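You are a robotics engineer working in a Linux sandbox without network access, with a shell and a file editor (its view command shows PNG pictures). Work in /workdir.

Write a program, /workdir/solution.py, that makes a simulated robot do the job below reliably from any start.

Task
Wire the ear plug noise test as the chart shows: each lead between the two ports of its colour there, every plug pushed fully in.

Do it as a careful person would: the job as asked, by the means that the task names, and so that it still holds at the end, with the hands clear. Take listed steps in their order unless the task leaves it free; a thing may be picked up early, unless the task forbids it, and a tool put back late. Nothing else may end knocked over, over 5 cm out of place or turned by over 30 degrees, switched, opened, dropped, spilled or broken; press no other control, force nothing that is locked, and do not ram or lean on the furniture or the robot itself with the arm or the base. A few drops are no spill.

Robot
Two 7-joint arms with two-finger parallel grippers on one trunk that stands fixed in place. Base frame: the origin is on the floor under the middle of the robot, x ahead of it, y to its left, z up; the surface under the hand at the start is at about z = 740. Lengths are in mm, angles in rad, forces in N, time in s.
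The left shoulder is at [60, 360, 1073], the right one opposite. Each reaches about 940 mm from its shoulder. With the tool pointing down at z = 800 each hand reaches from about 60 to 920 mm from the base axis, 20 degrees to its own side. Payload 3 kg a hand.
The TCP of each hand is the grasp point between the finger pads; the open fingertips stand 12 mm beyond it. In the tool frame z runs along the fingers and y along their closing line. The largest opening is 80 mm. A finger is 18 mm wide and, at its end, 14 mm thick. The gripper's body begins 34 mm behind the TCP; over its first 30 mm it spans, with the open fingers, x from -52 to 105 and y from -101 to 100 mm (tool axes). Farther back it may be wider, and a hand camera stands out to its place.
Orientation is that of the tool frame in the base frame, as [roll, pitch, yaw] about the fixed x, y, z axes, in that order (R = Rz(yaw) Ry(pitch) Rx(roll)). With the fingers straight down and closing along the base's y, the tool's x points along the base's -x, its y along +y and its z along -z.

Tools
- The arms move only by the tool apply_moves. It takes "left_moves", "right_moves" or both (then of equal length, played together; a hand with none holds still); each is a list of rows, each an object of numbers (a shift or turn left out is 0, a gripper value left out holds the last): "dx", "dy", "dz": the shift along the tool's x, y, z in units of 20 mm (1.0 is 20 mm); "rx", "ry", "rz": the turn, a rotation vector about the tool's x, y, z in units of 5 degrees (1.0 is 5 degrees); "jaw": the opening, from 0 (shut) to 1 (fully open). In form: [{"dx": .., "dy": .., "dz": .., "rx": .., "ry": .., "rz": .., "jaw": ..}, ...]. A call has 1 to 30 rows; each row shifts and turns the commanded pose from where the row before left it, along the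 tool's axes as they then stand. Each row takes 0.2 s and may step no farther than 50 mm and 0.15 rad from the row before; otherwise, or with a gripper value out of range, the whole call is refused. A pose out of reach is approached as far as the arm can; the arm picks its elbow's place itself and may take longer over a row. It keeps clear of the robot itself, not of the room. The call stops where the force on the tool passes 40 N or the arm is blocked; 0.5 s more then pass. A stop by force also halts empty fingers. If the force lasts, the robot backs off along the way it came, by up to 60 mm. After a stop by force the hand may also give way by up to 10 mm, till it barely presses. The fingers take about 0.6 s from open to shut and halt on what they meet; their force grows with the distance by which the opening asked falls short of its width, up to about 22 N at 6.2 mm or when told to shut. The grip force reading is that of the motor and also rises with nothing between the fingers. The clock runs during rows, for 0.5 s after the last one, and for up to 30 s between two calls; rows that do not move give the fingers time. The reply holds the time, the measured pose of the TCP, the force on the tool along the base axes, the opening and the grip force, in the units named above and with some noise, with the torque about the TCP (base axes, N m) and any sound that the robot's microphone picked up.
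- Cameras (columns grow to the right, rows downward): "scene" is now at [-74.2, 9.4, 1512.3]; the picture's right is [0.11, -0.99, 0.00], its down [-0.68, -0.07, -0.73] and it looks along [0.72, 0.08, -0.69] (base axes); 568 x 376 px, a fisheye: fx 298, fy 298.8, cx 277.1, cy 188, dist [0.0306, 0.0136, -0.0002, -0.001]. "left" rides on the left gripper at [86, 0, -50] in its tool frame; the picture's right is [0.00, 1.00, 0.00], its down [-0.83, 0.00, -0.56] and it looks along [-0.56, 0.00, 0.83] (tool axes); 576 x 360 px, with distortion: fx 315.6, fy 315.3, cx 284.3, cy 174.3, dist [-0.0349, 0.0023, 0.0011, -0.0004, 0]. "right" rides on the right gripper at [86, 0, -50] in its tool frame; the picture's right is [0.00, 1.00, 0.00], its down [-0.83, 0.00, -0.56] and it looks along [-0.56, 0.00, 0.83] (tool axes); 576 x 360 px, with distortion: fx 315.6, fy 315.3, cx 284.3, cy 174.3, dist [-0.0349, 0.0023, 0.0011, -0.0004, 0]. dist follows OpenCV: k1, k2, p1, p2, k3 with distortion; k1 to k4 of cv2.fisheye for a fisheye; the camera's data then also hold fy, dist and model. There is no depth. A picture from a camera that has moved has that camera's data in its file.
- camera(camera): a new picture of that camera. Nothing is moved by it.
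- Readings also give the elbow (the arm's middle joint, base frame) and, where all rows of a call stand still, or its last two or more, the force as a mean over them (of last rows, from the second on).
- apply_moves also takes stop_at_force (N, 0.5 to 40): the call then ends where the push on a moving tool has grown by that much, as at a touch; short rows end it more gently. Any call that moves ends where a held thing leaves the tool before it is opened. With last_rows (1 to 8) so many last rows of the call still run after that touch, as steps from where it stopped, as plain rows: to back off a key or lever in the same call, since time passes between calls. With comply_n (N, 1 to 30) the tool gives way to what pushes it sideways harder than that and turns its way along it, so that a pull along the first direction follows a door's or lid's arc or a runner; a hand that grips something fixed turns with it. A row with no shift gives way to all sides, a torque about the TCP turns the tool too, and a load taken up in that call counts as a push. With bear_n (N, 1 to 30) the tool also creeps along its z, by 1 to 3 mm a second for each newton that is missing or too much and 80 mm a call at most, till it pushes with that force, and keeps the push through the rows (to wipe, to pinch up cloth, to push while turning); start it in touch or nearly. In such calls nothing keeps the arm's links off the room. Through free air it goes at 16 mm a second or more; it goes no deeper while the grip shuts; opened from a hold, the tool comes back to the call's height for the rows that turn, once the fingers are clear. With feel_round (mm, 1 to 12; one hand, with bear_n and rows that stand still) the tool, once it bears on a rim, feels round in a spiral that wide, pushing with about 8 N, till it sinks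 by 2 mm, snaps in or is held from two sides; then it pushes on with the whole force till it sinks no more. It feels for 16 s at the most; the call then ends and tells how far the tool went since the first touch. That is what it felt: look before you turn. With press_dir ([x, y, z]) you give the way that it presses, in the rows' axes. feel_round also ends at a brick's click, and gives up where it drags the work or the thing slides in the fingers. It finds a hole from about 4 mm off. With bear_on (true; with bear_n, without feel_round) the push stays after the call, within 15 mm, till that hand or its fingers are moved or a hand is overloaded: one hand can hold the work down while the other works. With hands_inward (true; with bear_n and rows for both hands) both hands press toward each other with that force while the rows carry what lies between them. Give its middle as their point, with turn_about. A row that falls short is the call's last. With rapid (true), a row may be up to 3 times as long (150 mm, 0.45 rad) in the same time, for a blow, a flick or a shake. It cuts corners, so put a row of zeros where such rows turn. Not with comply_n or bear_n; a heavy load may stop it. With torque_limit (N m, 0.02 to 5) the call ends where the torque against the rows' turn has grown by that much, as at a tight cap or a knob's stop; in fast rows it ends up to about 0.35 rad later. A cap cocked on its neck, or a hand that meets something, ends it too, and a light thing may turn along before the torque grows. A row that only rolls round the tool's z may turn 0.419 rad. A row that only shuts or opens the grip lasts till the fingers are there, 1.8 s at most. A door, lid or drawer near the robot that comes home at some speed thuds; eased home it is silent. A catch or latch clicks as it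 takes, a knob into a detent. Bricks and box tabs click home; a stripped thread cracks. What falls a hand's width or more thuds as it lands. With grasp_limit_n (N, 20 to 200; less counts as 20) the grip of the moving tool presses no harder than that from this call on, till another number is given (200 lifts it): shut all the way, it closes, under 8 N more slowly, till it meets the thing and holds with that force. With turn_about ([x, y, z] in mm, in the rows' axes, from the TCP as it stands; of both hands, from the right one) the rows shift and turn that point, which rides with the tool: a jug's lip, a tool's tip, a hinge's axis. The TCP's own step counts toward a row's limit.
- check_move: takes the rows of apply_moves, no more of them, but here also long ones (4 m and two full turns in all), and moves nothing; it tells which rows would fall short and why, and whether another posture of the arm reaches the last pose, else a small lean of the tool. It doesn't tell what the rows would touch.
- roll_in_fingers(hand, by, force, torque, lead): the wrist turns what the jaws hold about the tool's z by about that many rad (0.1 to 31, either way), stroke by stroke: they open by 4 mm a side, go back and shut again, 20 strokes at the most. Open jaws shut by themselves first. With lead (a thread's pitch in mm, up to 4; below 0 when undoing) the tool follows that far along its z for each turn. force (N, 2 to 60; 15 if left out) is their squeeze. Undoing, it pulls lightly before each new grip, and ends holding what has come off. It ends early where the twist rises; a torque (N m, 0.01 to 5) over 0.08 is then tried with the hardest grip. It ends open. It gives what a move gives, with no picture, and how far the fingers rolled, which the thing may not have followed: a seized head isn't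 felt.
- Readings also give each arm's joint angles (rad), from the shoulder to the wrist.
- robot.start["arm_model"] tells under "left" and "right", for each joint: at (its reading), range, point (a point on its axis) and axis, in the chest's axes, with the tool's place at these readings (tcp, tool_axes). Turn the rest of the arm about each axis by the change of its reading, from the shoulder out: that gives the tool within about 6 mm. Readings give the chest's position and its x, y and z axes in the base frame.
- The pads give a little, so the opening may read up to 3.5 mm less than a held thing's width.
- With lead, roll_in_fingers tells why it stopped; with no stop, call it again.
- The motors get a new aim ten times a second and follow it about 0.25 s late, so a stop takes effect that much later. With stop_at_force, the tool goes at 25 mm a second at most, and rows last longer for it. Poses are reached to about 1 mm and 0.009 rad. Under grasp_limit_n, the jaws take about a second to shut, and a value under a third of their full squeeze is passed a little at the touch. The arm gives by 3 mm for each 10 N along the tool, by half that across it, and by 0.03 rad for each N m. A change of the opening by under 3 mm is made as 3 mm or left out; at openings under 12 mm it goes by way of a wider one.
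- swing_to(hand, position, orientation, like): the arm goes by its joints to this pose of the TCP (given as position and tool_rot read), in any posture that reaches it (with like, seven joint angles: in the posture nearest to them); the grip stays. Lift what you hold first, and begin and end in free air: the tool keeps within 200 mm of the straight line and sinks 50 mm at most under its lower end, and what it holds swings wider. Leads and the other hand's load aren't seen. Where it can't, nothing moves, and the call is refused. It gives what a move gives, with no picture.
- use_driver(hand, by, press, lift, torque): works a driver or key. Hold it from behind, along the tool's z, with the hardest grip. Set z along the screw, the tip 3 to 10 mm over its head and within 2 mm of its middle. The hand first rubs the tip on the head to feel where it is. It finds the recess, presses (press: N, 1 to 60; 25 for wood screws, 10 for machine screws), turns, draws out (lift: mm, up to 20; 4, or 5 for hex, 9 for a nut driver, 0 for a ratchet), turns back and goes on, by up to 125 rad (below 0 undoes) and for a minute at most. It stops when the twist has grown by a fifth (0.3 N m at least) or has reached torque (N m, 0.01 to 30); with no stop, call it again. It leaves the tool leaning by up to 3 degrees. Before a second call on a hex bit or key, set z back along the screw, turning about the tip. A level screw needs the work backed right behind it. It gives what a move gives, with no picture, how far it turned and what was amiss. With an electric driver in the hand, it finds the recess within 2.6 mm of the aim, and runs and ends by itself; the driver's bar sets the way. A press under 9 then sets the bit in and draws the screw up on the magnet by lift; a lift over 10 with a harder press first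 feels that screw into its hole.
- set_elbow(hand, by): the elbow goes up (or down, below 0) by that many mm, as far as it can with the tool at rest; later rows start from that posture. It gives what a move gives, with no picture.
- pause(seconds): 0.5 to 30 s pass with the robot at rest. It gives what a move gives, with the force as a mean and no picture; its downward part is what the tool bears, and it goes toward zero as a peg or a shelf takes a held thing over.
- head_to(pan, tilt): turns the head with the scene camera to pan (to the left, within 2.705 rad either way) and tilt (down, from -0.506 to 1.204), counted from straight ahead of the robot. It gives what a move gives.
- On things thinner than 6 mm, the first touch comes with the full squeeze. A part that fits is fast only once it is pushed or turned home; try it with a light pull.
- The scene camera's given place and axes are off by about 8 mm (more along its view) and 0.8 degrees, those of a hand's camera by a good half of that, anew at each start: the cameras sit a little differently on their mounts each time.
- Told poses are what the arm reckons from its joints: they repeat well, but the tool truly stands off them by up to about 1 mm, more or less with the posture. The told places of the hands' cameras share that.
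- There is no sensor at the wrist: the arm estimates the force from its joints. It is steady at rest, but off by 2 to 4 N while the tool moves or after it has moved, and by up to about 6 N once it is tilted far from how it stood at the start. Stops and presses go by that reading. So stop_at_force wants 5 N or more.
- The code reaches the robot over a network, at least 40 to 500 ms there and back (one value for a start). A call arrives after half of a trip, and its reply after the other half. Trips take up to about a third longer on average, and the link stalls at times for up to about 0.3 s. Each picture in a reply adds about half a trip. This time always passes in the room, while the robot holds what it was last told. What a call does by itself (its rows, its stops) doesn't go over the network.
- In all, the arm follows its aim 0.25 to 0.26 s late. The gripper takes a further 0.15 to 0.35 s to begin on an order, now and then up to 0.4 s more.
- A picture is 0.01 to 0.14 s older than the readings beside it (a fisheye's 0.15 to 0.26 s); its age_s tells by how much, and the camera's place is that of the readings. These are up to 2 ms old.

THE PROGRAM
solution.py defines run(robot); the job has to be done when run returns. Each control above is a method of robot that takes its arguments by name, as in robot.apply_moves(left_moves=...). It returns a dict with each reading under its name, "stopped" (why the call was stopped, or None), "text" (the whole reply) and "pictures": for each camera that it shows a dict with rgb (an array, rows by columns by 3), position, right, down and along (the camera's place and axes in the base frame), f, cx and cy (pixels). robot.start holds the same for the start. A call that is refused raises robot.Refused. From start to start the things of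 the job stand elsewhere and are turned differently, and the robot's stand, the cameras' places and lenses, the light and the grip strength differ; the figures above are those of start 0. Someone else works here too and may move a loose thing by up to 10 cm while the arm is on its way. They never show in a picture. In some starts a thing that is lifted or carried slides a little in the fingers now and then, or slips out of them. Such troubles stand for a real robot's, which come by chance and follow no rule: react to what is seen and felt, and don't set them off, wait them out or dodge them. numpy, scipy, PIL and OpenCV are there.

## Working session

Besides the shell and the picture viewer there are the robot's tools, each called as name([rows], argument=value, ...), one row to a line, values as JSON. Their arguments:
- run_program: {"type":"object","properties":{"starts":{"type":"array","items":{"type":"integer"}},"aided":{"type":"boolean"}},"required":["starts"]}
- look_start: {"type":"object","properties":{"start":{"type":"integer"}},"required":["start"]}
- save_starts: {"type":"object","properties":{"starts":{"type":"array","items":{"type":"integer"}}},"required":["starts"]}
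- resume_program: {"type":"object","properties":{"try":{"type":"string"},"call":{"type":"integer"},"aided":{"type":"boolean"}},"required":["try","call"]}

Start 0 reads:
clock: 0.0
left_position: [434.0, 327.4, 1077.4]
left_tool_rot: [3.142, 0.0, 3.141]
left_contact_force: [0.0, 0.0, 0.0]
left_ft_torque: [0.0, 0.0, 0.0]
left_opening: 79.9
left_grip_force: 0.0
left_joint angles: [0.052, -0.541, 0.031, 2.585, 0.017, 1.096, 0.072]
left_elbow: [-32.0, 362.1, 1385.9]
right_position: [508.6, -125.9, 1050.2]
right_tool_rot: [-3.141, 0.0, 3.141]
right_contact_force: [0.0, 0.0, 0.0]
right_ft_torque: [0.0, 0.0, 0.0]
right_opening: 79.9
right_grip_force: 0.1
right_joint angles: [0.387, -0.101, 0.093, 2.244, 0.01, 0.998, 0.473]
right_elbow: [102.9, -334.1, 1395.8]
chest position: [-0.1, 0.0, 1072.9]
chest axes: [[1.0, 0.0004, 0.0], [-0.0004, 1.0, 0.0], [0.0, 0.0, 1.0]]
head pan, tilt: [0.105, 0.756]
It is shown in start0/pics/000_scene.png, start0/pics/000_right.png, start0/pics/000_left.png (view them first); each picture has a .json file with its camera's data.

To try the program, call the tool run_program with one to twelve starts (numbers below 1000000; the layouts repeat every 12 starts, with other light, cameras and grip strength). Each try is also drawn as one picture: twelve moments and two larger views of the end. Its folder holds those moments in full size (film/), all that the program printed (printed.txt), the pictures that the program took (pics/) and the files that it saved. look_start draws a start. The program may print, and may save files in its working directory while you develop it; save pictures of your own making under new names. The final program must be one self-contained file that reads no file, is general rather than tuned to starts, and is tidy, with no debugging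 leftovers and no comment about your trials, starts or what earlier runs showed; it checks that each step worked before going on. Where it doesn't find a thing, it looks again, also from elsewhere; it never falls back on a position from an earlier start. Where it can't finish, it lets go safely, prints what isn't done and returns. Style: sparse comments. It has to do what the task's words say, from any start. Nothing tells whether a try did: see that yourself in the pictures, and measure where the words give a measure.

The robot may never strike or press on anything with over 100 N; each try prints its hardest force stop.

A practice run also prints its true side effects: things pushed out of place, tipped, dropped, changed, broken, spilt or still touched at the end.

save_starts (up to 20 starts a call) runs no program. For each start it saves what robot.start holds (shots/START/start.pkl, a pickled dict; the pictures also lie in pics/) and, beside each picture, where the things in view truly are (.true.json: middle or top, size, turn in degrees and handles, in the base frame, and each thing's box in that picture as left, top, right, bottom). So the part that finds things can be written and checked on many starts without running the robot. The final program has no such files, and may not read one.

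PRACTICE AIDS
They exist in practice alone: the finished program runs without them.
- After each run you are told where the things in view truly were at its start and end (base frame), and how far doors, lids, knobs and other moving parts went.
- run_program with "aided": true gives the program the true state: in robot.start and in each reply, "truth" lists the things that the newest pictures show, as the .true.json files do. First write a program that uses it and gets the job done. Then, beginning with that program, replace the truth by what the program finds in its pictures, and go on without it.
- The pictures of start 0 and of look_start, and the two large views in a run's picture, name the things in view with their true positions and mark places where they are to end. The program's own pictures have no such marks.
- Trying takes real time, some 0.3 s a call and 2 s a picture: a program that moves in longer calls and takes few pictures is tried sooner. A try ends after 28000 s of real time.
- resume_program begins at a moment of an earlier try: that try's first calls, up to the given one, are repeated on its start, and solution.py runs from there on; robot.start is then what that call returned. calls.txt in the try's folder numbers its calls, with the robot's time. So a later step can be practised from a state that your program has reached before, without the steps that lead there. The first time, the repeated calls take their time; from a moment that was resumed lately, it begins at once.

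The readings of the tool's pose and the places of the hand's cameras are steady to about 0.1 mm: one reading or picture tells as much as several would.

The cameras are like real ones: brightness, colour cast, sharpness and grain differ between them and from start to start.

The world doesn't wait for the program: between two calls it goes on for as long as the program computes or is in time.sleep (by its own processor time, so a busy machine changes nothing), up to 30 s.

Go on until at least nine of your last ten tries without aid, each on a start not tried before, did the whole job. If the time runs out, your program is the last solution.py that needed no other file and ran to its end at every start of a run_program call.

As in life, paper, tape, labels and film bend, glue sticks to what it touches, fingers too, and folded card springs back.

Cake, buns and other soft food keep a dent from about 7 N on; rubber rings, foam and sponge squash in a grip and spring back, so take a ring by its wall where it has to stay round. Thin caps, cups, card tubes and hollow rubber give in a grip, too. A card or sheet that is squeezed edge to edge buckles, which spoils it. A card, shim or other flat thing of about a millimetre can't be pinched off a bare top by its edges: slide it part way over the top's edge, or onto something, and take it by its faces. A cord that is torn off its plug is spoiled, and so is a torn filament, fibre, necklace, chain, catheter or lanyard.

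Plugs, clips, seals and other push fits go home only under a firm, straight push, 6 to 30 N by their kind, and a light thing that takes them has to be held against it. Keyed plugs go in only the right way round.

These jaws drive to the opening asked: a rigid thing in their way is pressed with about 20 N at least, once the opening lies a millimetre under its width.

```bash
cd /workdir; ls -laR . | head -50; cat start0/pics/*.json
```

```text
.:
total 16
drwxr-xr-x  4 agent agent 4096 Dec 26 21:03 .
drwxr-xr-x 22 root  root  4096 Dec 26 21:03 ..
drwxr-xr-x  2 agent agent 4096 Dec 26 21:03 pics
drwxr-xr-x  3 agent agent 4096 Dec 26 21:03 start0

./pics:
total 8
drwxr-xr-x 2 agent agent 4096 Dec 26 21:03 .
drwxr-xr-x 4 agent agent 4096 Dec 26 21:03 ..

./start0:
total 12
drwxr-xr-x 3 agent agent 4096 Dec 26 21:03 .
drwxr-xr-x 4 agent agent 4096 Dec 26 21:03 ..
drwxr-xr-x 2 agent agent 4096 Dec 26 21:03 pics

./start0/pics:
total 960
drwxr-xr-x 2 agent agent   4096 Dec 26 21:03 .
drwxr-xr-x 3 agent agent   4096 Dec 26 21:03 ..
-rw-r--r-- 1 agent agent    268 Jan  1  1970 000_left.json
-rw-r--r-- 1 agent agent 323465 Jan  1  1970 000_left.png
-rw-r--r-- 1 agent agent    273 Jan  1  1970 000_right.json
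-rw-r--r-- 1 agent agent 294542 Jan  1  1970 000_right.png
-rw-r--r-- 1 agent agent    269 Jan  1  1970 000_scene.json
-rw-r--r-- 1 agent agent 340280 Jan  1  1970 000_scene.png
{"position": [348.5, 327.6, 1127.4], "right": [-0.0004, 1.0, -0.0003], "down": [0.8264, 0.0005, 0.563], "along": [0.563, 0.0, -0.8264], "f": 315.6, "cx": 284.3, "cy": 174.3, "fy": 315.3, "dist": [-0.0349, 0.0023, 0.0011, -0.0004, 0], "model": "radial", "age_s": 0.046}{"position": [422.1, -125.9, 1100.7], "right": [-0.0007, 1.0, 0.0001], "down": [0.8266, 0.0006, 0.5628], "along": [0.5628, 0.0005, -0.8266], "f": 315.6, "cx": 284.3, "cy": 174.3, "fy": 315.3, "dist": [-0.0349, 0.0023, 0.0011, -0.0004, 0], "model": "radial", "age_s": 0.023}{"position": [-74.2, 9.4, 1512.3], "right": [0.1054, -0.9944, 0.0], "down": [-0.6821, -0.0723, -0.7276], "along": [0.7236, 0.0767, -0.686], "f": 298.0, "cx": 277.1, "cy": 188.0, "fy": 298.8, "dist": [0.0306, 0.0136, -0.0002, -0.001], "model": "fisheye", "age_s": 0.171}
```

View /workdir/start0/pics/000_scene.png

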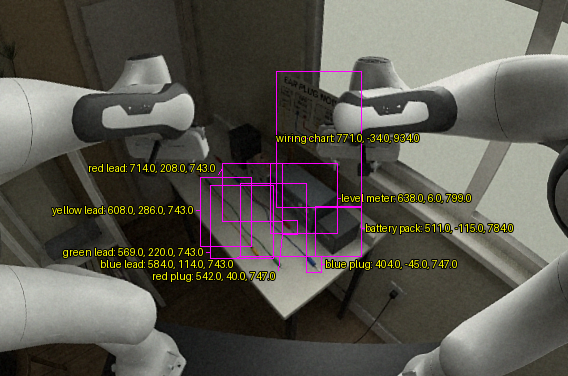

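View /workdir/start0/pics/000_right.png

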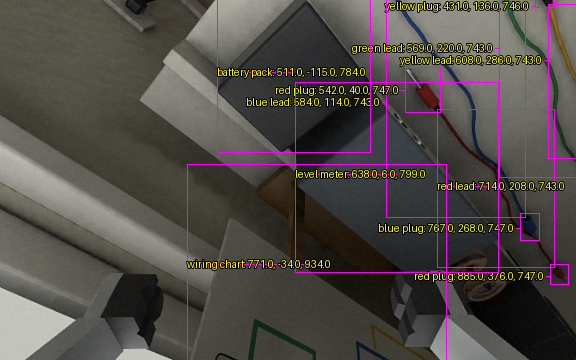

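View /workdir/start0/pics/000_left.png

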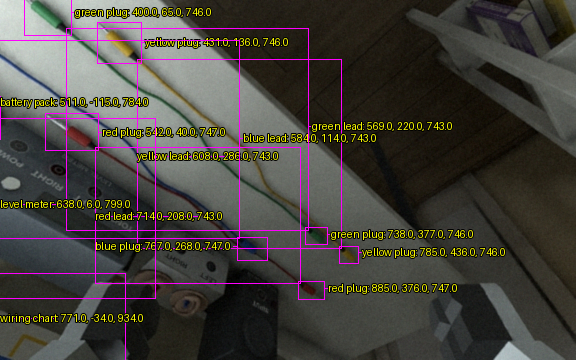

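save_starts(starts=[0,1,2,3,4,5,6,7,8,9,10,11])

```text
shots/0: start.pkl, pics/000_scene.true.json, pics/000_right.true.json, pics/000_left.true.json
shots/1: start.pkl, pics/000_scene.true.json, pics/000_right.true.json, pics/000_left.true.json
shots/2: start.pkl, pics/000_scene.true.json, pics/000_right.true.json, pics/000_left.true.json
shots/3: start.pkl, pics/000_scene.true.json, pics/000_right.true.json, pics/000_left.true.json
shots/4: start.pkl, pics/000_scene.true.json, pics/000_right.true.json, pics/000_left.true.json
shots/5: start.pkl, pics/000_scene.true.json, pics/000_right.true.json, pics/000_left.true.json
shots/6: start.pkl, pics/000_scene.true.json, pics/000_right.true.json, pics/000_left.true.json
shots/7: start.pkl, pics/000_scene.true.json, pics/000_right.true.json, pics/000_left.true.json
shots/8: start.pkl, pics/000_scene.true.json, pics/000_right.true.json, pics/000_left.true.json
shots/9: start.pkl, pics/000_scene.true.json, pics/000_right.true.json, pics/000_left.true.json
shots/10: start.pkl, pics/000_scene.true.json, pics/000_right.true.json, pics/000_left.true.json
shots/11: start.pkl, pics/000_scene.true.json, pics/000_right.true.json, pics/000_left.true.json
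```

look_start(start=1)

```text
clock: 0.0
left_position: [485.1, 487.2, 1127.7]
left_tool_rot: [3.14, 0.0, 3.142]
left_contact_force: [0.0, 0.0, 0.0]
left_ft_torque: [0.0, 0.0, 0.0]
left_opening: 80.1
left_grip_force: 0.0
left_joint angles: [-0.229, -0.354, -0.054, 2.297, -0.021, 1.197, -0.272]
left_elbow: [27.8, 357.0, 1397.9]
right_position: [407.4, -50.2, 1058.6]
right_tool_rot: [3.141, 0.0, 3.142]
right_contact_force: [0.0, 0.0, 0.0]
right_ft_torque: [0.0, 0.0, 0.0]
right_opening: 80.1
right_grip_force: 0.1
right_joint angles: [0.627, -0.232, 0.098, 2.361, 0.026, 1.012, 0.709]
right_elbow: [61.0, -348.8, 1399.0]
chest position: [-0.0, 0.1, 1073.0]
chest axes: [[1.0, 0.0, 0.0], [0.0, 1.0, 0.0], [0.0, 0.0, 1.0]]
head pan, tilt: [0.667, 0.764]
pictures: runs/002_start1/pics/000_scene.png, runs/002_start1/pics/000_right.png, runs/002_start1/pics/000_left.png
```

```bash
cd /workdir; ls -R shots/0 runs; cat shots/0/pics/000_scene.true.json; python3 -c "
import pickle
d=pickle.load(open('shots/0/start.pkl','rb'))
for k,v in d.items():
    if k=='pictures':
        for c,p in v.items(): print(c,{a:(b if a!='rgb' else b.shape) for a,b in p.items()})
    else: print(k,v)
"; nproc; free -g; python3 -c "import cv2,scipy,numpy,sys;print(cv2.__version__,scipy.__version__,numpy.__version__,sys.version)"; pip list 2>/dev/null
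```

```text
runs:
002_start1

runs/002_start1:
pics

runs/002_start1/pics:
000_left.json
000_left.png
000_right.json
000_right.png
000_scene.json
000_scene.png

shots/0:
pics
start.pkl

shots/0/pics:
000_left.json
000_left.png
000_left.true.json
000_right.json
000_right.png
000_right.true.json
000_scene.json
000_scene.png
000_scene.true.json
{"time_s": 0.0, "things": [{"name": "yellow lead", "centre": [608.0, 286.0, 743.0], "corners": [[766.0, 420.0, 746.0], [450.0, 152.0, 746.0], [450.0, 152.0, 746.0], [766.0, 420.0, 746.0]], "top_z": 746.0, "box": [200, 177, 251, 246]}, {"name": "yellow plug", "centre": [785.0, 436.0, 746.0], "size": [12.0, 12.0, 54.0], "yaw": -47.0, "tilt": 90, "foot_top_z": [740.0, 752.0]}, {"name": "yellow plug", "centre": [431.0, 136.0, 746.0], "size": [12.0, 12.0, 54.0], "yaw": 126.0, "tilt": 90, "foot_top_z": [740.0, 752.0]}, {"name": "blue lead", "centre": [584.0, 114.0, 743.0], "corners": [[742.0, 247.0, 747.0], [429.0, -24.0, 747.0], [429.0, -24.0, 747.0], [742.0, 247.0, 747.0]], "top_z": 747.0, "box": [240, 183, 306, 256]}, {"name": "blue plug", "centre": [767.0, 268.0, 747.0], "size": [15.0, 15.0, 70.0], "yaw": 130.0, "tilt": 90, "foot_top_z": [739.0, 756.0]}, {"name": "blue plug", "centre": [404.0, -45.0, 747.0], "size": [15.0, 15.0, 70.0], "yaw": -49.0, "tilt": 90, "foot_top_z": [739.0, 756.0], "box": [306, 256, 321, 272]}, {"name": "red lead", "centre": [714.0, 208.0, 743.0], "corners": [[862.0, 353.0, 747.0], [566.0, 63.0, 747.0], [566.0, 63.0, 747.0], [862.0, 353.0, 747.0]], "top_z": 747.0, "box": [222, 163, 282, 221]}, {"name": "red plug", "centre": [885.0, 376.0, 747.0], "size": [15.0, 15.0, 70.0], "yaw": 134.0, "tilt": 90, "foot_top_z": [739.0, 756.0]}, {"name": "red plug", "centre": [542.0, 40.0, 747.0], "size": [15.0, 15.0, 70.0],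 "yaw": -45.0, "tilt": 90, "foot_top_z": [739.0, 756.0], "box": [282, 220, 297, 234]}, {"name": "green lead", "centre": [569.0, 220.0, 743.0], "corners": [[721.0, 361.0, 746.0], [417.0, 80.0, 746.0], [417.0, 80.0, 746.0], [721.0, 361.0, 746.0]], "top_z": 746.0, "box": [210, 185, 273, 258]}, {"name": "green plug", "centre": [738.0, 377.0, 746.0], "size": [12.0, 12.0, 50.0], "yaw": -47.0, "tilt": 90, "foot_top_z": [739.0, 753.0]}, {"name": "green plug", "centre": [400.0, 65.0, 746.0], "size": [12.0, 12.0, 50.0], "yaw": 132.0, "tilt": 90, "foot_top_z": [739.0, 753.0]}, {"name": "battery pack", "centre": [511.0, -115.0, 784.0], "size": [90.0, 110.0, 88.0], "yaw": -138.0, "tilt": 0, "foot_top_z": [740.0, 828.0], "box": [315, 206, 361, 256]}, {"name": "level meter", "centre": [638.0, 6.0, 799.0], "size": [220.0, 113.0, 118.0], "yaw": -135.0, "tilt": 0, "foot_top_z": [740.0, 858.0], "box": [270, 163, 337, 233]}, {"name": "wiring chart", "centre": [771.0, -34.0, 934.0], "size": [420.0, 70.0, 389.0], "yaw": -136.0, "tilt": 0, "foot_top_z": [740.0, 1129.0], "box": [276, 71, 361, 207]}]}stopped None
text clock: 0.0
left_position: [434.0, 327.4, 1077.4]
left_tool_rot: [3.142, 0.0, 3.141]
left_contact_force: [0.0, 0.0, 0.0]
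left_ft_torque: [0.0, 0.0, 0.0]
left_opening: 79.9
left_grip_force: 0.0
left_joint angles: [0.052, -0.541, 0.031, 2.585, 0.017, 1.096, 0.072]
left_elbow: [-32.0, 362.1, 1385.9]
right_position: [508.6, -125.9, 1050.2]
right_tool_rot: [-3.141, 0.0, 3.141]
right_contact_force: [0.0, 0.0, 0.0]
right_ft_torque: [0.0, 0.0, 0.0]
right_opening: 79.9
right_grip_force: 0.1
right_joint angles: [0.387, -0.101, 0.093, 2.244, 0.01, 0.998, 0.473]
right_elbow: [102.9, -334.1, 1395.8]
chest position: [-0.1, 0.0, 1072.9]
chest axes: [[1.0, 0.0004, 0.0], [-0.0004, 1.0, 0.0], [0.0, 0.0, 1.0]]
head pan, tilt: [0.105, 0.756]
clock 0.0
left_position [434.0, 327.4, 1077.4]
left_tool_rot [3.142, 0.0, 3.141]
left_contact_force [0.0, 0.0, 0.0]
left_ft_torque [0.0, 0.0, 0.0]
left_opening 79.9
left_grip_force 0.0
left_joint angles [0.052, -0.541, 0.031, 2.585, 0.017, 1.096, 0.072]
left_elbow [-32.0, 362.1, 1385.9]
right_position [508.6, -125.9, 1050.2]
right_tool_rot [-3.141, 0.0, 3.141]
right_contact_force [0.0, 0.0, 0.0]
right_ft_torque [0.0, 0.0, 0.0]
right_opening 79.9
right_grip_force 0.1
right_joint angles [0.387, -0.101, 0.093, 2.244, 0.01, 0.998, 0.473]
right_elbow [102.9, -334.1, 1395.8]
chest position [-0.1, 0.0, 1072.9]
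chest axes [[1.0, 0.0004, 0.0], [-0.0004, 1.0, 0.0], [0.0, 0.0, 1.0]]
head pan, tilt [0.105, 0.756]
scene {'position': array([ -74.2,    9.4, 1512.3]), 'right': array([ 0.1054, -0.9944,  0.    ]), 'down': array([-0.6821, -0.0723, -0.7276]), 'along': array([ 0.7236,  0.0767, -0.686 ]), 'f': 298.0, 'cx': 277.1, 'cy': 188.0, 'fy': 298.8, 'dist': array([ 0.0306,  0.0136, -0.0002, -0.001 ]), 'model': 'fisheye', 'age_s': 0.171, 'rgb': (376, 568, 3)}
right {'position': array([ 422.1, -125.9, 1100.7]), 'right': array([-7.e-04,  1.e+00,  1.e-04]), 'down': array([8.266e-01, 6.000e-04, 5.628e-01]), 'along': array([ 5.628e-01,  5.000e-04, -8.266e-01]), 'f': 315.6, 'cx': 284.3, 'cy': 174.3, 'fy': 315.3, 'dist': array([-0.0349,  0.0023,  0.0011, -0.0004,  0.    ]), 'model': 'radial', 'age_s': 0.023, 'rgb': (360, 576, 3)}
left {'position': array([ 348.5,  327.6, 1127.4]), 'right': array([-4.e-04,  1.e+00, -3.e-04]), 'down': array([8.264e-01, 5.000e-04, 5.630e-01]), 'along': array([ 0.563 ,  0.    , -0.8264]), 'f': 315.6, 'cx': 284.3, 'cy': 174.3, 'fy': 315.3, 'dist': array([-0.0349,  0.0023,  0.0011, -0.0004,  0.    ]), 'model': 'radial', 'age_s': 0.046, 'rgb': (360, 576, 3)}
arm_model {'left': {'at': [0.05236, -0.54053, 0.03211, 2.58518, 0.01833, 1.09659, 0.07121], 'range': [[-2.86234, 2.86234], [-1.72788, 1.72788], [-2.86234, 2.86234], [0.10472, 3.03687], [-2.86234, 2.86234], [-0.57596, 3.12414], [-3.64774, 2.07694]], 'point': [[60.0, 360.0, 0.0], [60.0, 360.0, 0.0], [-102.4, 368.5, 270.9], [-31.9, 362.2, 313.4], [346.3, 333.6, 211.5], [346.3, 333.6, 211.5], [434.1, 327.3, 104.5]], 'axis': [[0.0, 0.0, -1.0], [0.0523, 0.9986, 0.0], [0.5139, -0.0269, -0.8574], [0.0797, 0.9967, 0.0165], [-0.8875, 0.0635, 0.4564], [0.0714, 0.9974, 0.0002], [-0.0002, -0.0002, 1.0]], 'slides': [False, False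, False, False, False, False, False], 'tcp': [434.1, 327.4, 4.5], 'tool_axes': [[-1.0, 0.0003, -0.0002], [0.0003, 1.0, 0.0002], [0.0002, 0.0002, -1.0]]}, 'right': {'at': [0.38729, -0.10105, 0.09163, 2.24362, 0.01134, 0.99885, 0.47264], 'range': [[-2.86234, 2.86234], [-1.72788, 1.72788], [-2.86234, 2.86234], [0.10472, 3.03687], [-2.86234, 2.86234], [-0.57596, 3.12414], [-3.64774, 2.07694]], 'point': [[60.0, -360.0, 0.0], [60.0, -360.0, 0.0], [30.5, -372.0, 314.4], [103.3, -334.2, 322.7], [430.1, -166.1, 184.1], [430.1, -166.1, 184.1], [508.5, -126.0, 77.1]], 'axis': [[0.0, 0.0, 1.0], [-0.3777, 0.9259, 0.0], [-0.0934, -0.0381, 0.9949], [-0.4605, 0.8876, -0.0092], [0.7485, 0.3827, -0.5415], [-0.4551, 0.8905, 0.0003], [-0.0003, 0.0001, -1.0]], 'slides': [False, False, False, False, False, False, False], 'tcp': [508.4, -126.0, -22.9], 'tool_axes': [[-1.0, 0.0001, 0.0003], [0.0001, 1.0, 0.0001], [-0.0003, 0.0001, -1.0]]}}
2
               total        used        free      shared  buff/cache   available
Mem:               3           0           3           0           0           3
Swap:              0           0           0
4.12.0 1.16.1 2.3.5 3.13.15 (main, Aug  5 2026, 12:25:43) [GCC 15.3.0]
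```

```bash
cd /workdir; mkdir -p dev; cat > dev/mont.py <<'E'
import sys, cv2, numpy as np
def mont(files, out, cols=3, scale=1.0, gain=1.0):
    ims=[]
    for f in files:
        im=cv2.imread(f)
        if gain!=1: im=np.clip(255*(im/255.)**(1/gain),0,255).astype(np.uint8)
        im=cv2.resize(im,(int(576*scale),int(376*scale)),interpolation=cv2.INTER_CUBIC) if scale!=1 or im.shape[:2]!=(376,576) else im
        cv2.putText(im,'/'.join(f.split('/')[-3:]).replace('pics/','').replace('.png',''),(4,14),0,0.45,(0,255,255),1)
        ims.append(im)
    while len(ims)%cols: ims.append(np.zeros_like(ims[0]))
    cv2.imwrite(out,np.vstack([np.hstack(ims[i:i+cols]) for i in range(0,len(ims),cols)]))
if __name__=='__main__':
    mont(sys.argv[5:],sys.argv[1],int(sys.argv[2]),float(sys.argv[3]),float(sys.argv[4]))
E
python3 dev/mont.py dev/m1.png 3 1 1.3 shots/{0,1,2,3,4,5,6,7,8,9,10,11}/pics/000_scene.png
for i in 0 1 2 3 4 5 6 7 8 9 10 11; do echo == $i; python3 - <<E
import json
seen={}
for c in ['scene','left','right']:
    for t in json.load(open('shots/$i/pics/000_%s.true.json'%c))['things']:
        if 'size' in t: seen[(t['name'],tuple(t['centre']))]=t
for t in seen.values(): print(t['name'],t['centre'],t['size'],t['yaw'],t['foot_top_z'],{k:v for k,v in t.items() if k not in('name','centre','size','yaw','foot_top_z','box','tilt')})
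E
done
```

```text
== 0
yellow plug [785.0, 436.0, 746.0] [12.0, 12.0, 54.0] -47.0 [740.0, 752.0] {}
yellow plug [431.0, 136.0, 746.0] [12.0, 12.0, 54.0] 126.0 [740.0, 752.0] {}
blue plug [767.0, 268.0, 747.0] [15.0, 15.0, 70.0] 130.0 [739.0, 756.0] {}
blue plug [404.0, -45.0, 747.0] [15.0, 15.0, 70.0] -49.0 [739.0, 756.0] {}
red plug [885.0, 376.0, 747.0] [15.0, 15.0, 70.0] 134.0 [739.0, 756.0] {}
red plug [542.0, 40.0, 747.0] [15.0, 15.0, 70.0] -45.0 [739.0, 756.0] {}
green plug [738.0, 377.0, 746.0] [12.0, 12.0, 50.0] -47.0 [739.0, 753.0] {}
green plug [400.0, 65.0, 746.0] [12.0, 12.0, 50.0] 132.0 [739.0, 753.0] {}
battery pack [511.0, -115.0, 784.0] [90.0, 110.0, 88.0] -138.0 [740.0, 828.0] {}
level meter [638.0, 6.0, 799.0] [220.0, 113.0, 118.0] -135.0 [740.0, 858.0] {}
wiring chart [771.0, -34.0, 934.0] [420.0, 70.0, 389.0] -136.0 [740.0, 1129.0] {}
== 1
yellow plug [827.0, 492.0, 746.0] [12.0, 12.0, 54.0] -24.0 [740.0, 752.0] {}
yellow plug [597.0, 91.0, 746.0] [12.0, 12.0, 54.0] -31.0 [740.0, 752.0] {}
blue plug [814.0, 282.0, 747.0] [15.0, 15.0, 70.0] -67.0 [738.0, 757.0] {}
blue plug [410.0, 28.0, 747.0] [15.0, 15.0, 70.0] 128.0 [738.0, 757.0] {}
red plug [890.0, 398.0, 747.0] [15.0, 15.0, 70.0] 126.0 [739.0, 756.0] {}
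red plug [537.0, 76.0, 747.0] [15.0, 15.0, 70.0] -38.0 [739.0, 756.0] {}
green plug [721.0, 462.0, 746.0] [12.0, 12.0, 50.0] 159.0 [740.0, 752.0] {}
green plug [444.0, 109.0, 746.0] [12.0, 12.0, 50.0] 125.0 [740.0, 752.0] {}
battery pack [527.0, -82.0, 784.0] [90.0, 110.0, 88.0] -139.0 [740.0, 828.0] {}
level meter [674.0, 41.0, 799.0] [220.0, 113.0, 118.0] -135.0 [740.0, 858.0] {}
wiring chart [752.0, -48.0, 934.0] [420.0, 70.0, 389.0] -134.0 [740.0, 1129.0] {}
== 2
yellow plug [818.0, 395.0, 746.0] [12.0, 12.0, 54.0] -41.0 [740.0, 752.0] {}
yellow plug [466.0, 95.0, 746.0] [12.0, 12.0, 54.0] -40.0 [740.0, 752.0] {}
blue plug [828.0, 274.0, 747.0] [15.0, 15.0, 70.0] 130.0 [739.0, 756.0] {}
blue plug [459.0, -28.0, 747.0] [15.0, 15.0, 70.0] -47.0 [739.0, 756.0] {}
red plug [890.0, 401.0, 747.0] [15.0, 15.0, 70.0] 137.0 [739.0, 756.0] {}
red plug [563.0, 50.0, 747.0] [15.0, 15.0, 70.0] -45.0 [739.0, 756.0] {}
green plug [735.0, 338.0, 746.0] [12.0, 12.0, 50.0] -52.0 [739.0, 753.0] {}
green plug [376.0, 50.0, 746.0] [12.0, 12.0, 50.0] 129.0 [739.0, 753.0] {}
wiring chart [844.0, -23.0, 934.0] [420.0, 70.0, 389.0] -135.0 [740.0, 1129.0] {}
battery pack [561.0, -117.0, 784.0] [90.0, 110.0, 88.0] -124.0 [740.0, 828.0] {}
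level meter [697.0, 9.0, 799.0] [220.0, 113.0, 118.0] -134.0 [740.0, 858.0] {}
== 3
yellow plug [800.0, 435.0, 746.0] [12.0, 12.0, 54.0] -41.0 [740.0, 752.0] {}
yellow plug [475.0, 103.0, 746.0] [12.0, 12.0, 54.0] 131.0 [740.0, 752.0] {}
blue plug [787.0, 237.0, 747.0] [15.0, 15.0, 70.0] 135.0 [739.0, 756.0] {}
blue plug [450.0, -104.0, 747.0] [15.0, 15.0, 70.0] -44.0 [739.0, 756.0] {}
red plug [795.0, 363.0, 747.0] [15.0, 15.0, 70.0] 135.0 [740.0, 755.0] {}
red plug [467.0, 12.0, 747.0] [15.0, 15.0, 70.0] -40.0 [740.0, 755.0] {}
green plug [710.0, 308.0, 746.0] [12.0, 12.0, 50.0] -44.0 [739.0, 753.0] {}
wiring chart [808.0, -58.0, 934.0] [420.0, 70.0, 389.0] -135.0 [740.0, 1129.0] {}
level meter [664.0, -25.0, 799.0] [220.0, 113.0, 118.0] -141.0 [740.0, 858.0] {}
battery pack [544.0, -162.0, 784.0] [90.0, 110.0, 88.0] -135.0 [740.0, 828.0] {}
test ear block [810.0, 110.0, 787.0] [130.0, 100.0, 94.0] -139.0 [740.0, 834.0] {}
== 4
yellow plug [804.0, 410.0, 746.0] [12.0, 12.0, 54.0] -49.0 [740.0, 752.0] {}
yellow plug [438.0, 125.0, 746.0] [12.0, 12.0, 54.0] 123.0 [740.0, 752.0] {}
blue plug [842.0, 278.0, 747.0] [15.0, 15.0, 70.0] 135.0 [739.0, 756.0] {}
blue plug [506.0, -64.0, 747.0] [15.0, 15.0, 70.0] -44.0 [739.0, 756.0] {}
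red plug [817.0, 326.0, 747.0] [15.0, 15.0, 70.0] 132.0 [740.0, 755.0] {}
red plug [473.0, -9.0, 747.0] [15.0, 15.0, 70.0] -42.0 [740.0, 755.0] {}
green plug [733.0, 317.0, 746.0] [12.0, 12.0, 50.0] -46.0 [739.0, 753.0] {}
green plug [398.0, 2.0, 746.0] [12.0, 12.0, 50.0] 133.0 [739.0, 753.0] {}
battery pack [579.0, -126.0, 784.0] [90.0, 110.0, 88.0] -135.0 [740.0, 828.0] {}
level meter [693.0, 16.0, 799.0] [220.0, 113.0, 118.0] -141.0 [740.0, 858.0] {}
== 5
yellow plug [754.0, 411.0, 746.0] [12.0, 12.0, 54.0] -51.0 [740.0, 752.0] {}
yellow plug [416.0, 95.0, 746.0] [12.0, 12.0, 54.0] 134.0 [740.0, 752.0] {}
blue plug [792.0, 312.0, 747.0] [15.0, 15.0, 70.0] 134.0 [739.0, 756.0] {}
blue plug [448.0, -23.0, 747.0] [15.0, 15.0, 70.0] -45.0 [739.0, 756.0] {}
red plug [715.0, 312.0, 747.0] [15.0, 15.0, 70.0] 133.0 [740.0, 755.0] {}
red plug [386.0, -37.0, 747.0] [15.0, 15.0, 70.0] -20.0 [740.0, 755.0] {}
green plug [617.0, 363.0, 746.0] [12.0, 12.0, 50.0] -41.0 [739.0, 753.0] {}
green plug [318.0, 14.0, 746.0] [12.0, 12.0, 50.0] 140.0 [739.0, 753.0] {}
battery pack [497.0, -120.0, 784.0] [90.0, 110.0, 88.0] -130.0 [740.0, 828.0] {}
level meter [638.0, 5.0, 799.0] [220.0, 113.0, 118.0] -135.0 [740.0, 858.0] {}
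wiring chart [775.0, -24.0, 934.0] [420.0, 70.0, 389.0] -135.0 [740.0, 1129.0] {}
== 6
yellow plug [832.0, 445.0, 746.0] [12.0, 12.0, 54.0] -42.0 [740.0, 752.0] {}
yellow plug [533.0, 91.0, 746.0] [12.0, 12.0, 54.0] 135.0 [740.0, 752.0] {}
blue plug [850.0, 290.0, 747.0] [15.0, 15.0, 70.0] 126.0 [740.0, 755.0] {}
blue plug [518.0, -56.0, 748.0] [15.0, 15.0, 70.0] -34.0 [740.0, 755.0] {}
red plug [834.0, 329.0, 747.0] [15.0, 15.0, 70.0] 130.0 [740.0, 755.0] {}
red plug [482.0, 4.0, 747.0] [15.0, 15.0, 70.0] -37.0 [740.0, 755.0] {}
green plug [642.0, 99.0, 746.0] [12.0, 12.0, 50.0] -55.0 [738.0, 754.0] {}
green plug [467.0, 33.0, 746.0] [12.0, 12.0, 50.0] -40.0 [738.0, 754.0] {}
battery pack [579.0, -127.0, 784.0] [90.0, 110.0, 88.0] -135.0 [740.0, 828.0] {}
level meter [709.0, 5.0, 799.0] [220.0, 113.0, 118.0] -135.0 [740.0, 858.0] {}
== 7
yellow plug [754.0, 311.0, 746.0] [12.0, 12.0, 54.0] -44.0 [740.0, 752.0] {}
yellow plug [416.0, -7.0, 746.0] [12.0, 12.0, 54.0] 129.0 [740.0, 752.0] {}
blue plug [808.0, 206.0, 747.0] [15.0, 15.0, 70.0] 133.0 [739.0, 756.0] {}
blue plug [462.0, -127.0, 747.0] [15.0, 15.0, 70.0] -46.0 [739.0, 756.0] {}
red plug [857.0, 293.0, 747.0] [15.0, 15.0, 70.0] 134.0 [740.0, 755.0] {}
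red plug [522.0, -50.0, 747.0] [15.0, 15.0, 70.0] -41.0 [740.0, 755.0] {}
green plug [761.0, 244.0, 746.0] [12.0, 12.0, 50.0] -46.0 [739.0, 753.0] {}
green plug [427.0, -71.0, 746.0] [12.0, 12.0, 50.0] 133.0 [739.0, 753.0] {}
wiring chart [844.0, -94.0, 934.0] [420.0, 70.0, 389.0] -135.0 [740.0, 1129.0] {}
battery pack [559.0, -191.0, 784.0] [90.0, 110.0, 88.0] -144.0 [740.0, 828.0] {}
level meter [709.0, -65.0, 799.0] [220.0, 113.0, 118.0] -135.0 [740.0, 858.0] {}
== 8
yellow plug [782.0, 357.0, 746.0] [12.0, 12.0, 54.0] -41.0 [740.0, 752.0] {}
blue plug [822.0, 223.0, 747.0] [15.0, 15.0, 70.0] 132.0 [739.0, 756.0] {}
blue plug [470.0, -103.0, 747.0] [15.0, 15.0, 70.0] -47.0 [739.0, 756.0] {}
red plug [905.0, 302.0, 747.0] [15.0, 15.0, 70.0] 137.0 [740.0, 755.0] {}
red plug [588.0, -59.0, 747.0] [15.0, 15.0, 70.0] -38.0 [740.0, 755.0] {}
green plug [828.0, 334.0, 746.0] [12.0, 12.0, 50.0] -44.0 [739.0, 753.0] {}
green plug [504.0, 9.0, 746.0] [12.0, 12.0, 50.0] 134.0 [739.0, 753.0] {}
battery pack [568.0, -201.0, 784.0] [90.0, 110.0, 88.0] -143.0 [740.0, 828.0] {}
level meter [709.0, -65.0, 799.0] [220.0, 113.0, 118.0] -135.0 [740.0, 858.0] {}
wiring chart [844.0, -94.0, 934.0] [420.0, 70.0, 389.0] -135.0 [740.0, 1129.0] {}
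== 9
yellow plug [656.0, 381.0, 746.0] [12.0, 12.0, 54.0] -42.0 [740.0, 752.0] {}
yellow plug [327.0, 55.0, 746.0] [12.0, 12.0, 54.0] 130.0 [740.0, 752.0] {}
blue plug [765.0, 266.0, 747.0] [15.0, 15.0, 70.0] 130.0 [739.0, 756.0] {}
blue plug [403.0, -49.0, 747.0] [15.0, 15.0, 70.0] -48.0 [739.0, 756.0] {}
red plug [722.0, 290.0, 747.0] [15.0, 15.0, 70.0] 130.0 [740.0, 755.0] {}
red plug [366.0, -31.0, 747.0] [15.0, 15.0, 70.0] -45.0 [740.0, 755.0] {}
green plug [752.0, 416.0, 746.0] [12.0, 12.0, 50.0] -42.0 [739.0, 753.0] {}
green plug [442.0, 77.0, 746.0] [12.0, 12.0, 50.0] 137.0 [739.0, 753.0] {}
battery pack [490.0, -106.0, 784.0] [90.0, 110.0, 88.0] -135.0 [740.0, 828.0] {}
level meter [620.0, 20.0, 799.0] [220.0, 113.0, 118.0] -138.0 [740.0, 858.0] {}
wiring chart [755.0, -35.0, 934.0] [420.0, 70.0, 389.0] -135.0 [740.0, 1129.0] {}
== 10
yellow plug [871.0, 381.0, 746.0] [12.0, 12.0, 54.0] -55.0 [740.0, 752.0] {}
yellow plug [485.0, 124.0, 746.0] [12.0, 12.0, 54.0] 119.0 [740.0, 752.0] {}
blue plug [812.0, 285.0, 747.0] [15.0, 15.0, 70.0] 139.0 [739.0, 756.0] {}
blue plug [499.0, -79.0, 747.0] [15.0, 15.0, 70.0] -40.0 [739.0, 756.0] {}
red plug [772.0, 284.0, 747.0] [15.0, 15.0, 70.0] 129.0 [739.0, 756.0] {}
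red plug [438.0, -60.0, 747.0] [15.0, 15.0, 70.0] -42.0 [739.0, 756.0] {}
green plug [720.0, 327.0, 746.0] [12.0, 12.0, 50.0] -50.0 [739.0, 753.0] {}
green plug [365.0, 35.0, 746.0] [12.0, 12.0, 50.0] 129.0 [739.0, 753.0] {}
battery pack [548.0, -151.0, 784.0] [90.0, 110.0, 88.0] -135.0 [740.0, 828.0] {}
level meter [665.0, -8.0, 799.0] [220.0, 113.0, 118.0] -130.0 [740.0, 858.0] {}
wiring chart [808.0, -58.0, 934.0] [420.0, 70.0, 389.0] -135.0 [740.0, 1129.0] {}
== 11
yellow plug [861.0, 370.0, 746.0] [12.0, 12.0, 54.0] -46.0 [740.0, 752.0] {}
yellow plug [508.0, 68.0, 746.0] [12.0, 12.0, 54.0] 125.0 [740.0, 752.0] {}
blue plug [839.0, 170.0, 747.0] [15.0, 15.0, 70.0] -60.0 [739.0, 756.0] {}
blue plug [453.0, -113.0, 747.0] [15.0, 15.0, 70.0] 132.0 [739.0, 756.0] {}
red plug [913.0, 299.0, 747.0] [15.0, 15.0, 70.0] 125.0 [740.0, 755.0] {}
red plug [542.0, -6.0, 747.0] [15.0, 15.0, 70.0] -34.0 [740.0, 755.0] {}
green plug [755.0, 246.0, 746.0] [12.0, 12.0, 50.0] -49.0 [739.0, 753.0] {}
green plug [407.0, -53.0, 746.0] [12.0, 12.0, 50.0] 130.0 [739.0, 753.0] {}
battery pack [558.0, -183.0, 784.0] [90.0, 110.0, 88.0] -133.0 [740.0, 828.0] {}
level meter [697.0, -52.0, 799.0] [220.0, 113.0, 118.0] -129.0 [740.0, 858.0] {}
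wiring chart [854.0, -87.0, 934.0] [420.0, 70.0, 389.0] -135.0 [740.0, 1129.0] {}
test ear block [839.0, 87.0, 787.0] [130.0, 100.0, 94.0] -139.0 [740.0, 834.0] {}
```

View /workdir/dev/m1.png

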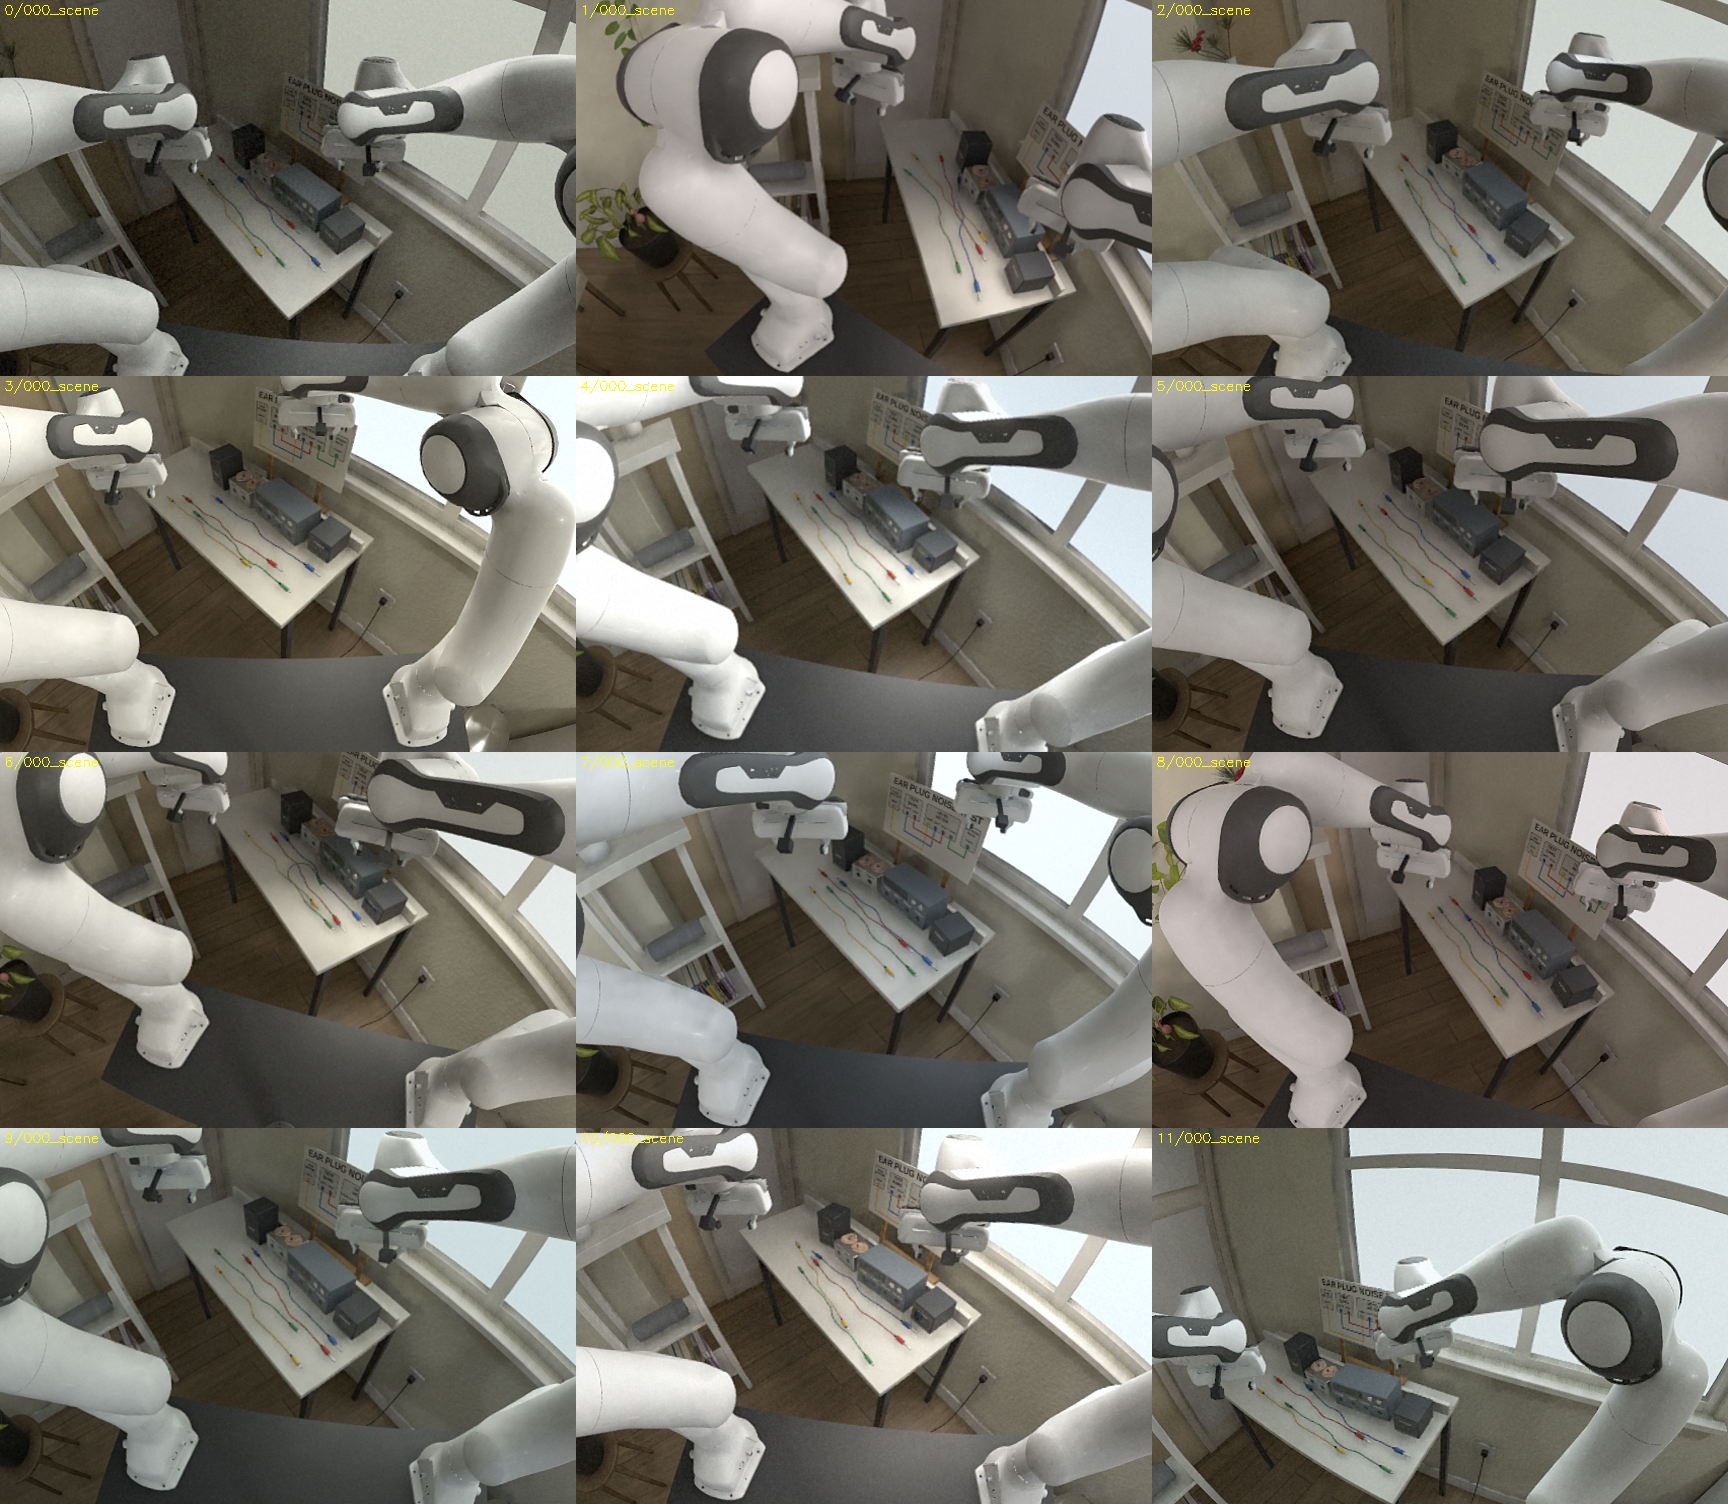

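```bash
cd /workdir; cat > solution.py <<'E'
import numpy as np, pickle
from scipy.spatial.transform import Rotation as Ro

def rot(st,h): return Ro.from_euler('xyz',st[h+'_tool_rot']).as_matrix()
def rows_to(p0,R0,p1,R1,step=45,ang=0.14):
    rv=Ro.from_matrix(R0.T@R1).as_rotvec()
    n=int(max(1,np.ceil(np.linalg.norm(p1-p0)/step),np.ceil(np.linalg.norm(rv)/ang)))
    rows=[];R=R0
    for i in range(n):
        d=R.T@((p1-p0)/n)/20; r=np.degrees(rv/n)/5
        rows.append(dict(dx=d[0],dy=d[1],dz=d[2],rx=r[0],ry=r[1],rz=r[2]))
        R=R@Ro.from_rotvec(rv/n).as_matrix()
    return [{k:float(v) for k,v in r.items()} for r in rows]
def tool(yaw,pitch):
    # camera looks toward heading yaw; pitch 0 = fingers down, positive = fingers toward heading
    return Ro.from_euler('z',yaw,degrees=True).as_matrix()@Ro.from_euler('y',-pitch,degrees=True).as_matrix()@np.diag([-1.,1,-1])
def run(robot):
    st=robot.start
    def go(h,p,R):
        nonlocal st
        rows=rows_to(np.array(st[h+'_position']),rot(st,h),np.array(p,float),R)
        for i in range(0,len(rows),30):
            st=robot.apply_moves(**{h+'_moves':rows[i:i+30]})
        print(st['text']); print(list(st['pictures']))
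    go('right',[350,-420,1150],tool(0,0))
    u=np.array([1,1,0])/2**.5; n=np.array([-1,1,0])/2**.5
    m=np.array([638,6,0.])
    def P(a,b,z): return m+a*u+b*n+[0,0,z]
    go('left',P(50,250,1050),tool(-45,0))
    go('left',P(50,150,1000),tool(-45,50))
    go('left',P(0,220,850),tool(-45,35))
    go('left',P(-170,160,830),tool(-45,35))
    go('left',P(-50,160,830),tool(-45,35))
    go('left',P(50,160,830),tool(-45,35))
    go('left',P(180,160,830),tool(-45,35))
    go('left',P(310,160,830),tool(-45,35))
    r=robot.camera(camera='scene'); print(r.keys(), r['text'])
    print(robot.check_move(left_moves=[dict(dz=1.0),dict(dx=-30.0)]))
E
```

```text
(no output)
```

run_program(starts=[0], aided=true)

```text
start 0: the program ran to its end; ended at 20 s after 11 calls; force stops 0; side effects: none; picture: runs/003_start0/film.png
truly, at the start (base frame, mm): yellow lead middle [608.0, 286.0, 743.0]; yellow plug middle [785.0, 436.0, 746.0], turned -47.0 degrees; yellow plug middle [431.0, 136.0, 746.0], turned 126.0 degrees; blue lead middle [584.0, 114.0, 743.0]; blue plug middle [767.0, 268.0, 747.0], turned 130.0 degrees; blue plug middle [404.0, -45.0, 747.0], turned -49.0 degrees; red lead middle [714.0, 208.0, 743.0]; red plug middle [885.0, 376.0, 747.0], turned 134.0 degrees; red plug middle [542.0, 40.0, 747.0], turned -45.0 degrees; green lead middle [569.0, 220.0, 743.0]; green plug middle [738.0, 377.0, 746.0], turned -47.0 degrees; green plug middle [400.0, 65.0, 746.0], turned 132.0 degrees; battery pack middle [511.0, -115.0, 784.0], turned -138.0 degrees; level meter middle [638.0, 6.0, 799.0], turned -135.0 degrees; wiring chart middle [771.0, -34.0, 934.0], turned -136.0 degrees
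truly, at the end (base frame, mm): yellow lead middle [608.0, 286.0, 743.0]; yellow plug middle [785.0, 436.0, 746.0], turned -47.0 degrees; yellow plug middle [431.0, 136.0, 746.0], turned 126.0 degrees; blue lead middle [584.0, 114.0, 743.0]; blue plug middle [767.0, 268.0, 747.0], turned 130.0 degrees; blue plug middle [404.0, -45.0, 747.0], turned -49.0 degrees; red lead middle [714.0, 208.0, 743.0]; red plug middle [885.0, 376.0, 747.0], turned 134.0 degrees; red plug middle [542.0, 40.0, 747.0], turned -45.0 degrees; green lead middle [569.0, 220.0, 743.0]; green plug middle [738.0, 377.0, 746.0], turned -47.0 degrees; green plug middle [400.0, 65.0, 746.0], turned 132.0 degrees; tone speaker middle [886.0, 247.0, 816.0], turned -136.0 degrees; test ear block middle [788.0, 146.0, 787.0], turned -135.0 degrees; level meter middle [638.0, 6.0, 799.0], turned -135.0 degrees; wiring chart middle [771.0, -34.0, 934.0], turned -136.0 degrees
nd 0.0 rad; no clear posture reaches the last pose from here)', 'truth': [{'name': 'yellow lead', 'centre': [608.0, 286.0, 743.0], 'corners': [[766.0, 420.0, 746.0], [450.0, 152.0, 746.0], [450.0, 152.0, 746.0], [766.0, 420.0, 746.0]], 'top_z': 746.0}, {'name': 'yellow plug', 'centre': [785.0, 436.0, 746.0], 'size': [12.0, 12.0, 54.0], 'yaw': -47.0, 'tilt': 90, 'foot_top_z': [740.0, 752.0]}, {'name': 'yellow plug', 'centre': [431.0, 136.0, 746.0], 'size': [12.0, 12.0, 54.0], 'yaw': 126.0, 'tilt': 90, 'foot_top_z': [740.0, 752.0]}, {'name': 'blue lead', 'centre': [584.0, 114.0, 743.0], 'corners': [[742.0, 247.0, 747.0], [429.0, -24.0, 747.0], [429.0, -24.0, 747.0], [742.0, 247.0, 747.0]], 'top_z': 747.0}, {'name': 'blue plug', 'centre': [767.0, 268.0, 747.0], 'size': [15.0, 15.0, 70.0], 'yaw': 130.0, 'tilt': 90, 'foot_top_z': [739.0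, 756.0]}, {'name': 'blue plug', 'centre': [404.0, -45.0, 747.0], 'size': [15.0, 15.0, 70.0], 'yaw': -49.0, 'tilt': 90, 'foot_top_z': [739.0, 756.0]}, {'name': 'red lead', 'centre': [714.0, 208.0, 743.0], 'corners': [[862.0, 353.0, 747.0], [566.0, 63.0, 747.0], [566.0, 63.0, 747.0], [862.0, 353.0, 747.0]], 'top_z': 747.0}, {'name': 'red plug', 'centre': [885.0, 376.0, 747.0], 'size': [15.0, 15.0, 70.0], 'yaw': 134.0, 'tilt': 90, 'foot_top_z': [739.0, 756.0]}, {'name': 'red plug', 'centre': [542.0, 40.0, 747.0], 'size': [15.0, 15.0, 70.0], 'yaw': -45.0, 'tilt': 90, 'foot_top_z': [739.0, 756.0]}, {'name': 'green lead', 'centre': [569.0, 220.0, 743.0], 'corners': [[721.0, 361.0, 746.0], [417.0, 80.0, 746.0], [417.0, 80.0, 746.0], [721.0, 361.0, 746.0]], 'top_z': 746.0}, {'name': 'green plug', 'centre': [738.0, 377.0, 746.0], 'size': [12.0, 12.0, 50.0], 'yaw': -47.0, 'tilt': 90, 'foot_top_z': [739.0, 753.0]}, {'name': 'green plug', 'centre': [400.0, 65.0, 746.0], 'size': [12.0, 12.0, 50.0], 'yaw': 132.0, 'tilt': 90, 'foot_top_z': [739.0, 753.0]}, {'name': 'tone speaker', 'centre': [886.0, 247.0, 816.0], 'size': [90.0, 100.0, 153.0], 'yaw': -136.0, 'tilt': 0, 'foot_top_z': [740.0, 893.0]}, {'name': 'test ear block', 'centre': [788.0, 146.0, 787.0], 'size': [130.0, 100.0, 94.0], 'yaw': -135.0, 'tilt': 0, 'foot_top_z': [740.0, 834.0]}, {'name': 'level meter', 'centre': [638.0, 6.0, 799.0], 'size': [220.0, 113.0, 118.0], 'yaw': -135.0, 'tilt': 0, 'foot_top_z': [740.0, 858.0]}, {'name': 'wiring chart', 'centre': [771.0, -34.0, 934.0], 'size': [420.0, 70.0, 389.0], 'yaw': -136.0, 'tilt': 0, 'foot_top_z': [740.0, 1129.0]}], 'pictures': {}}
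```

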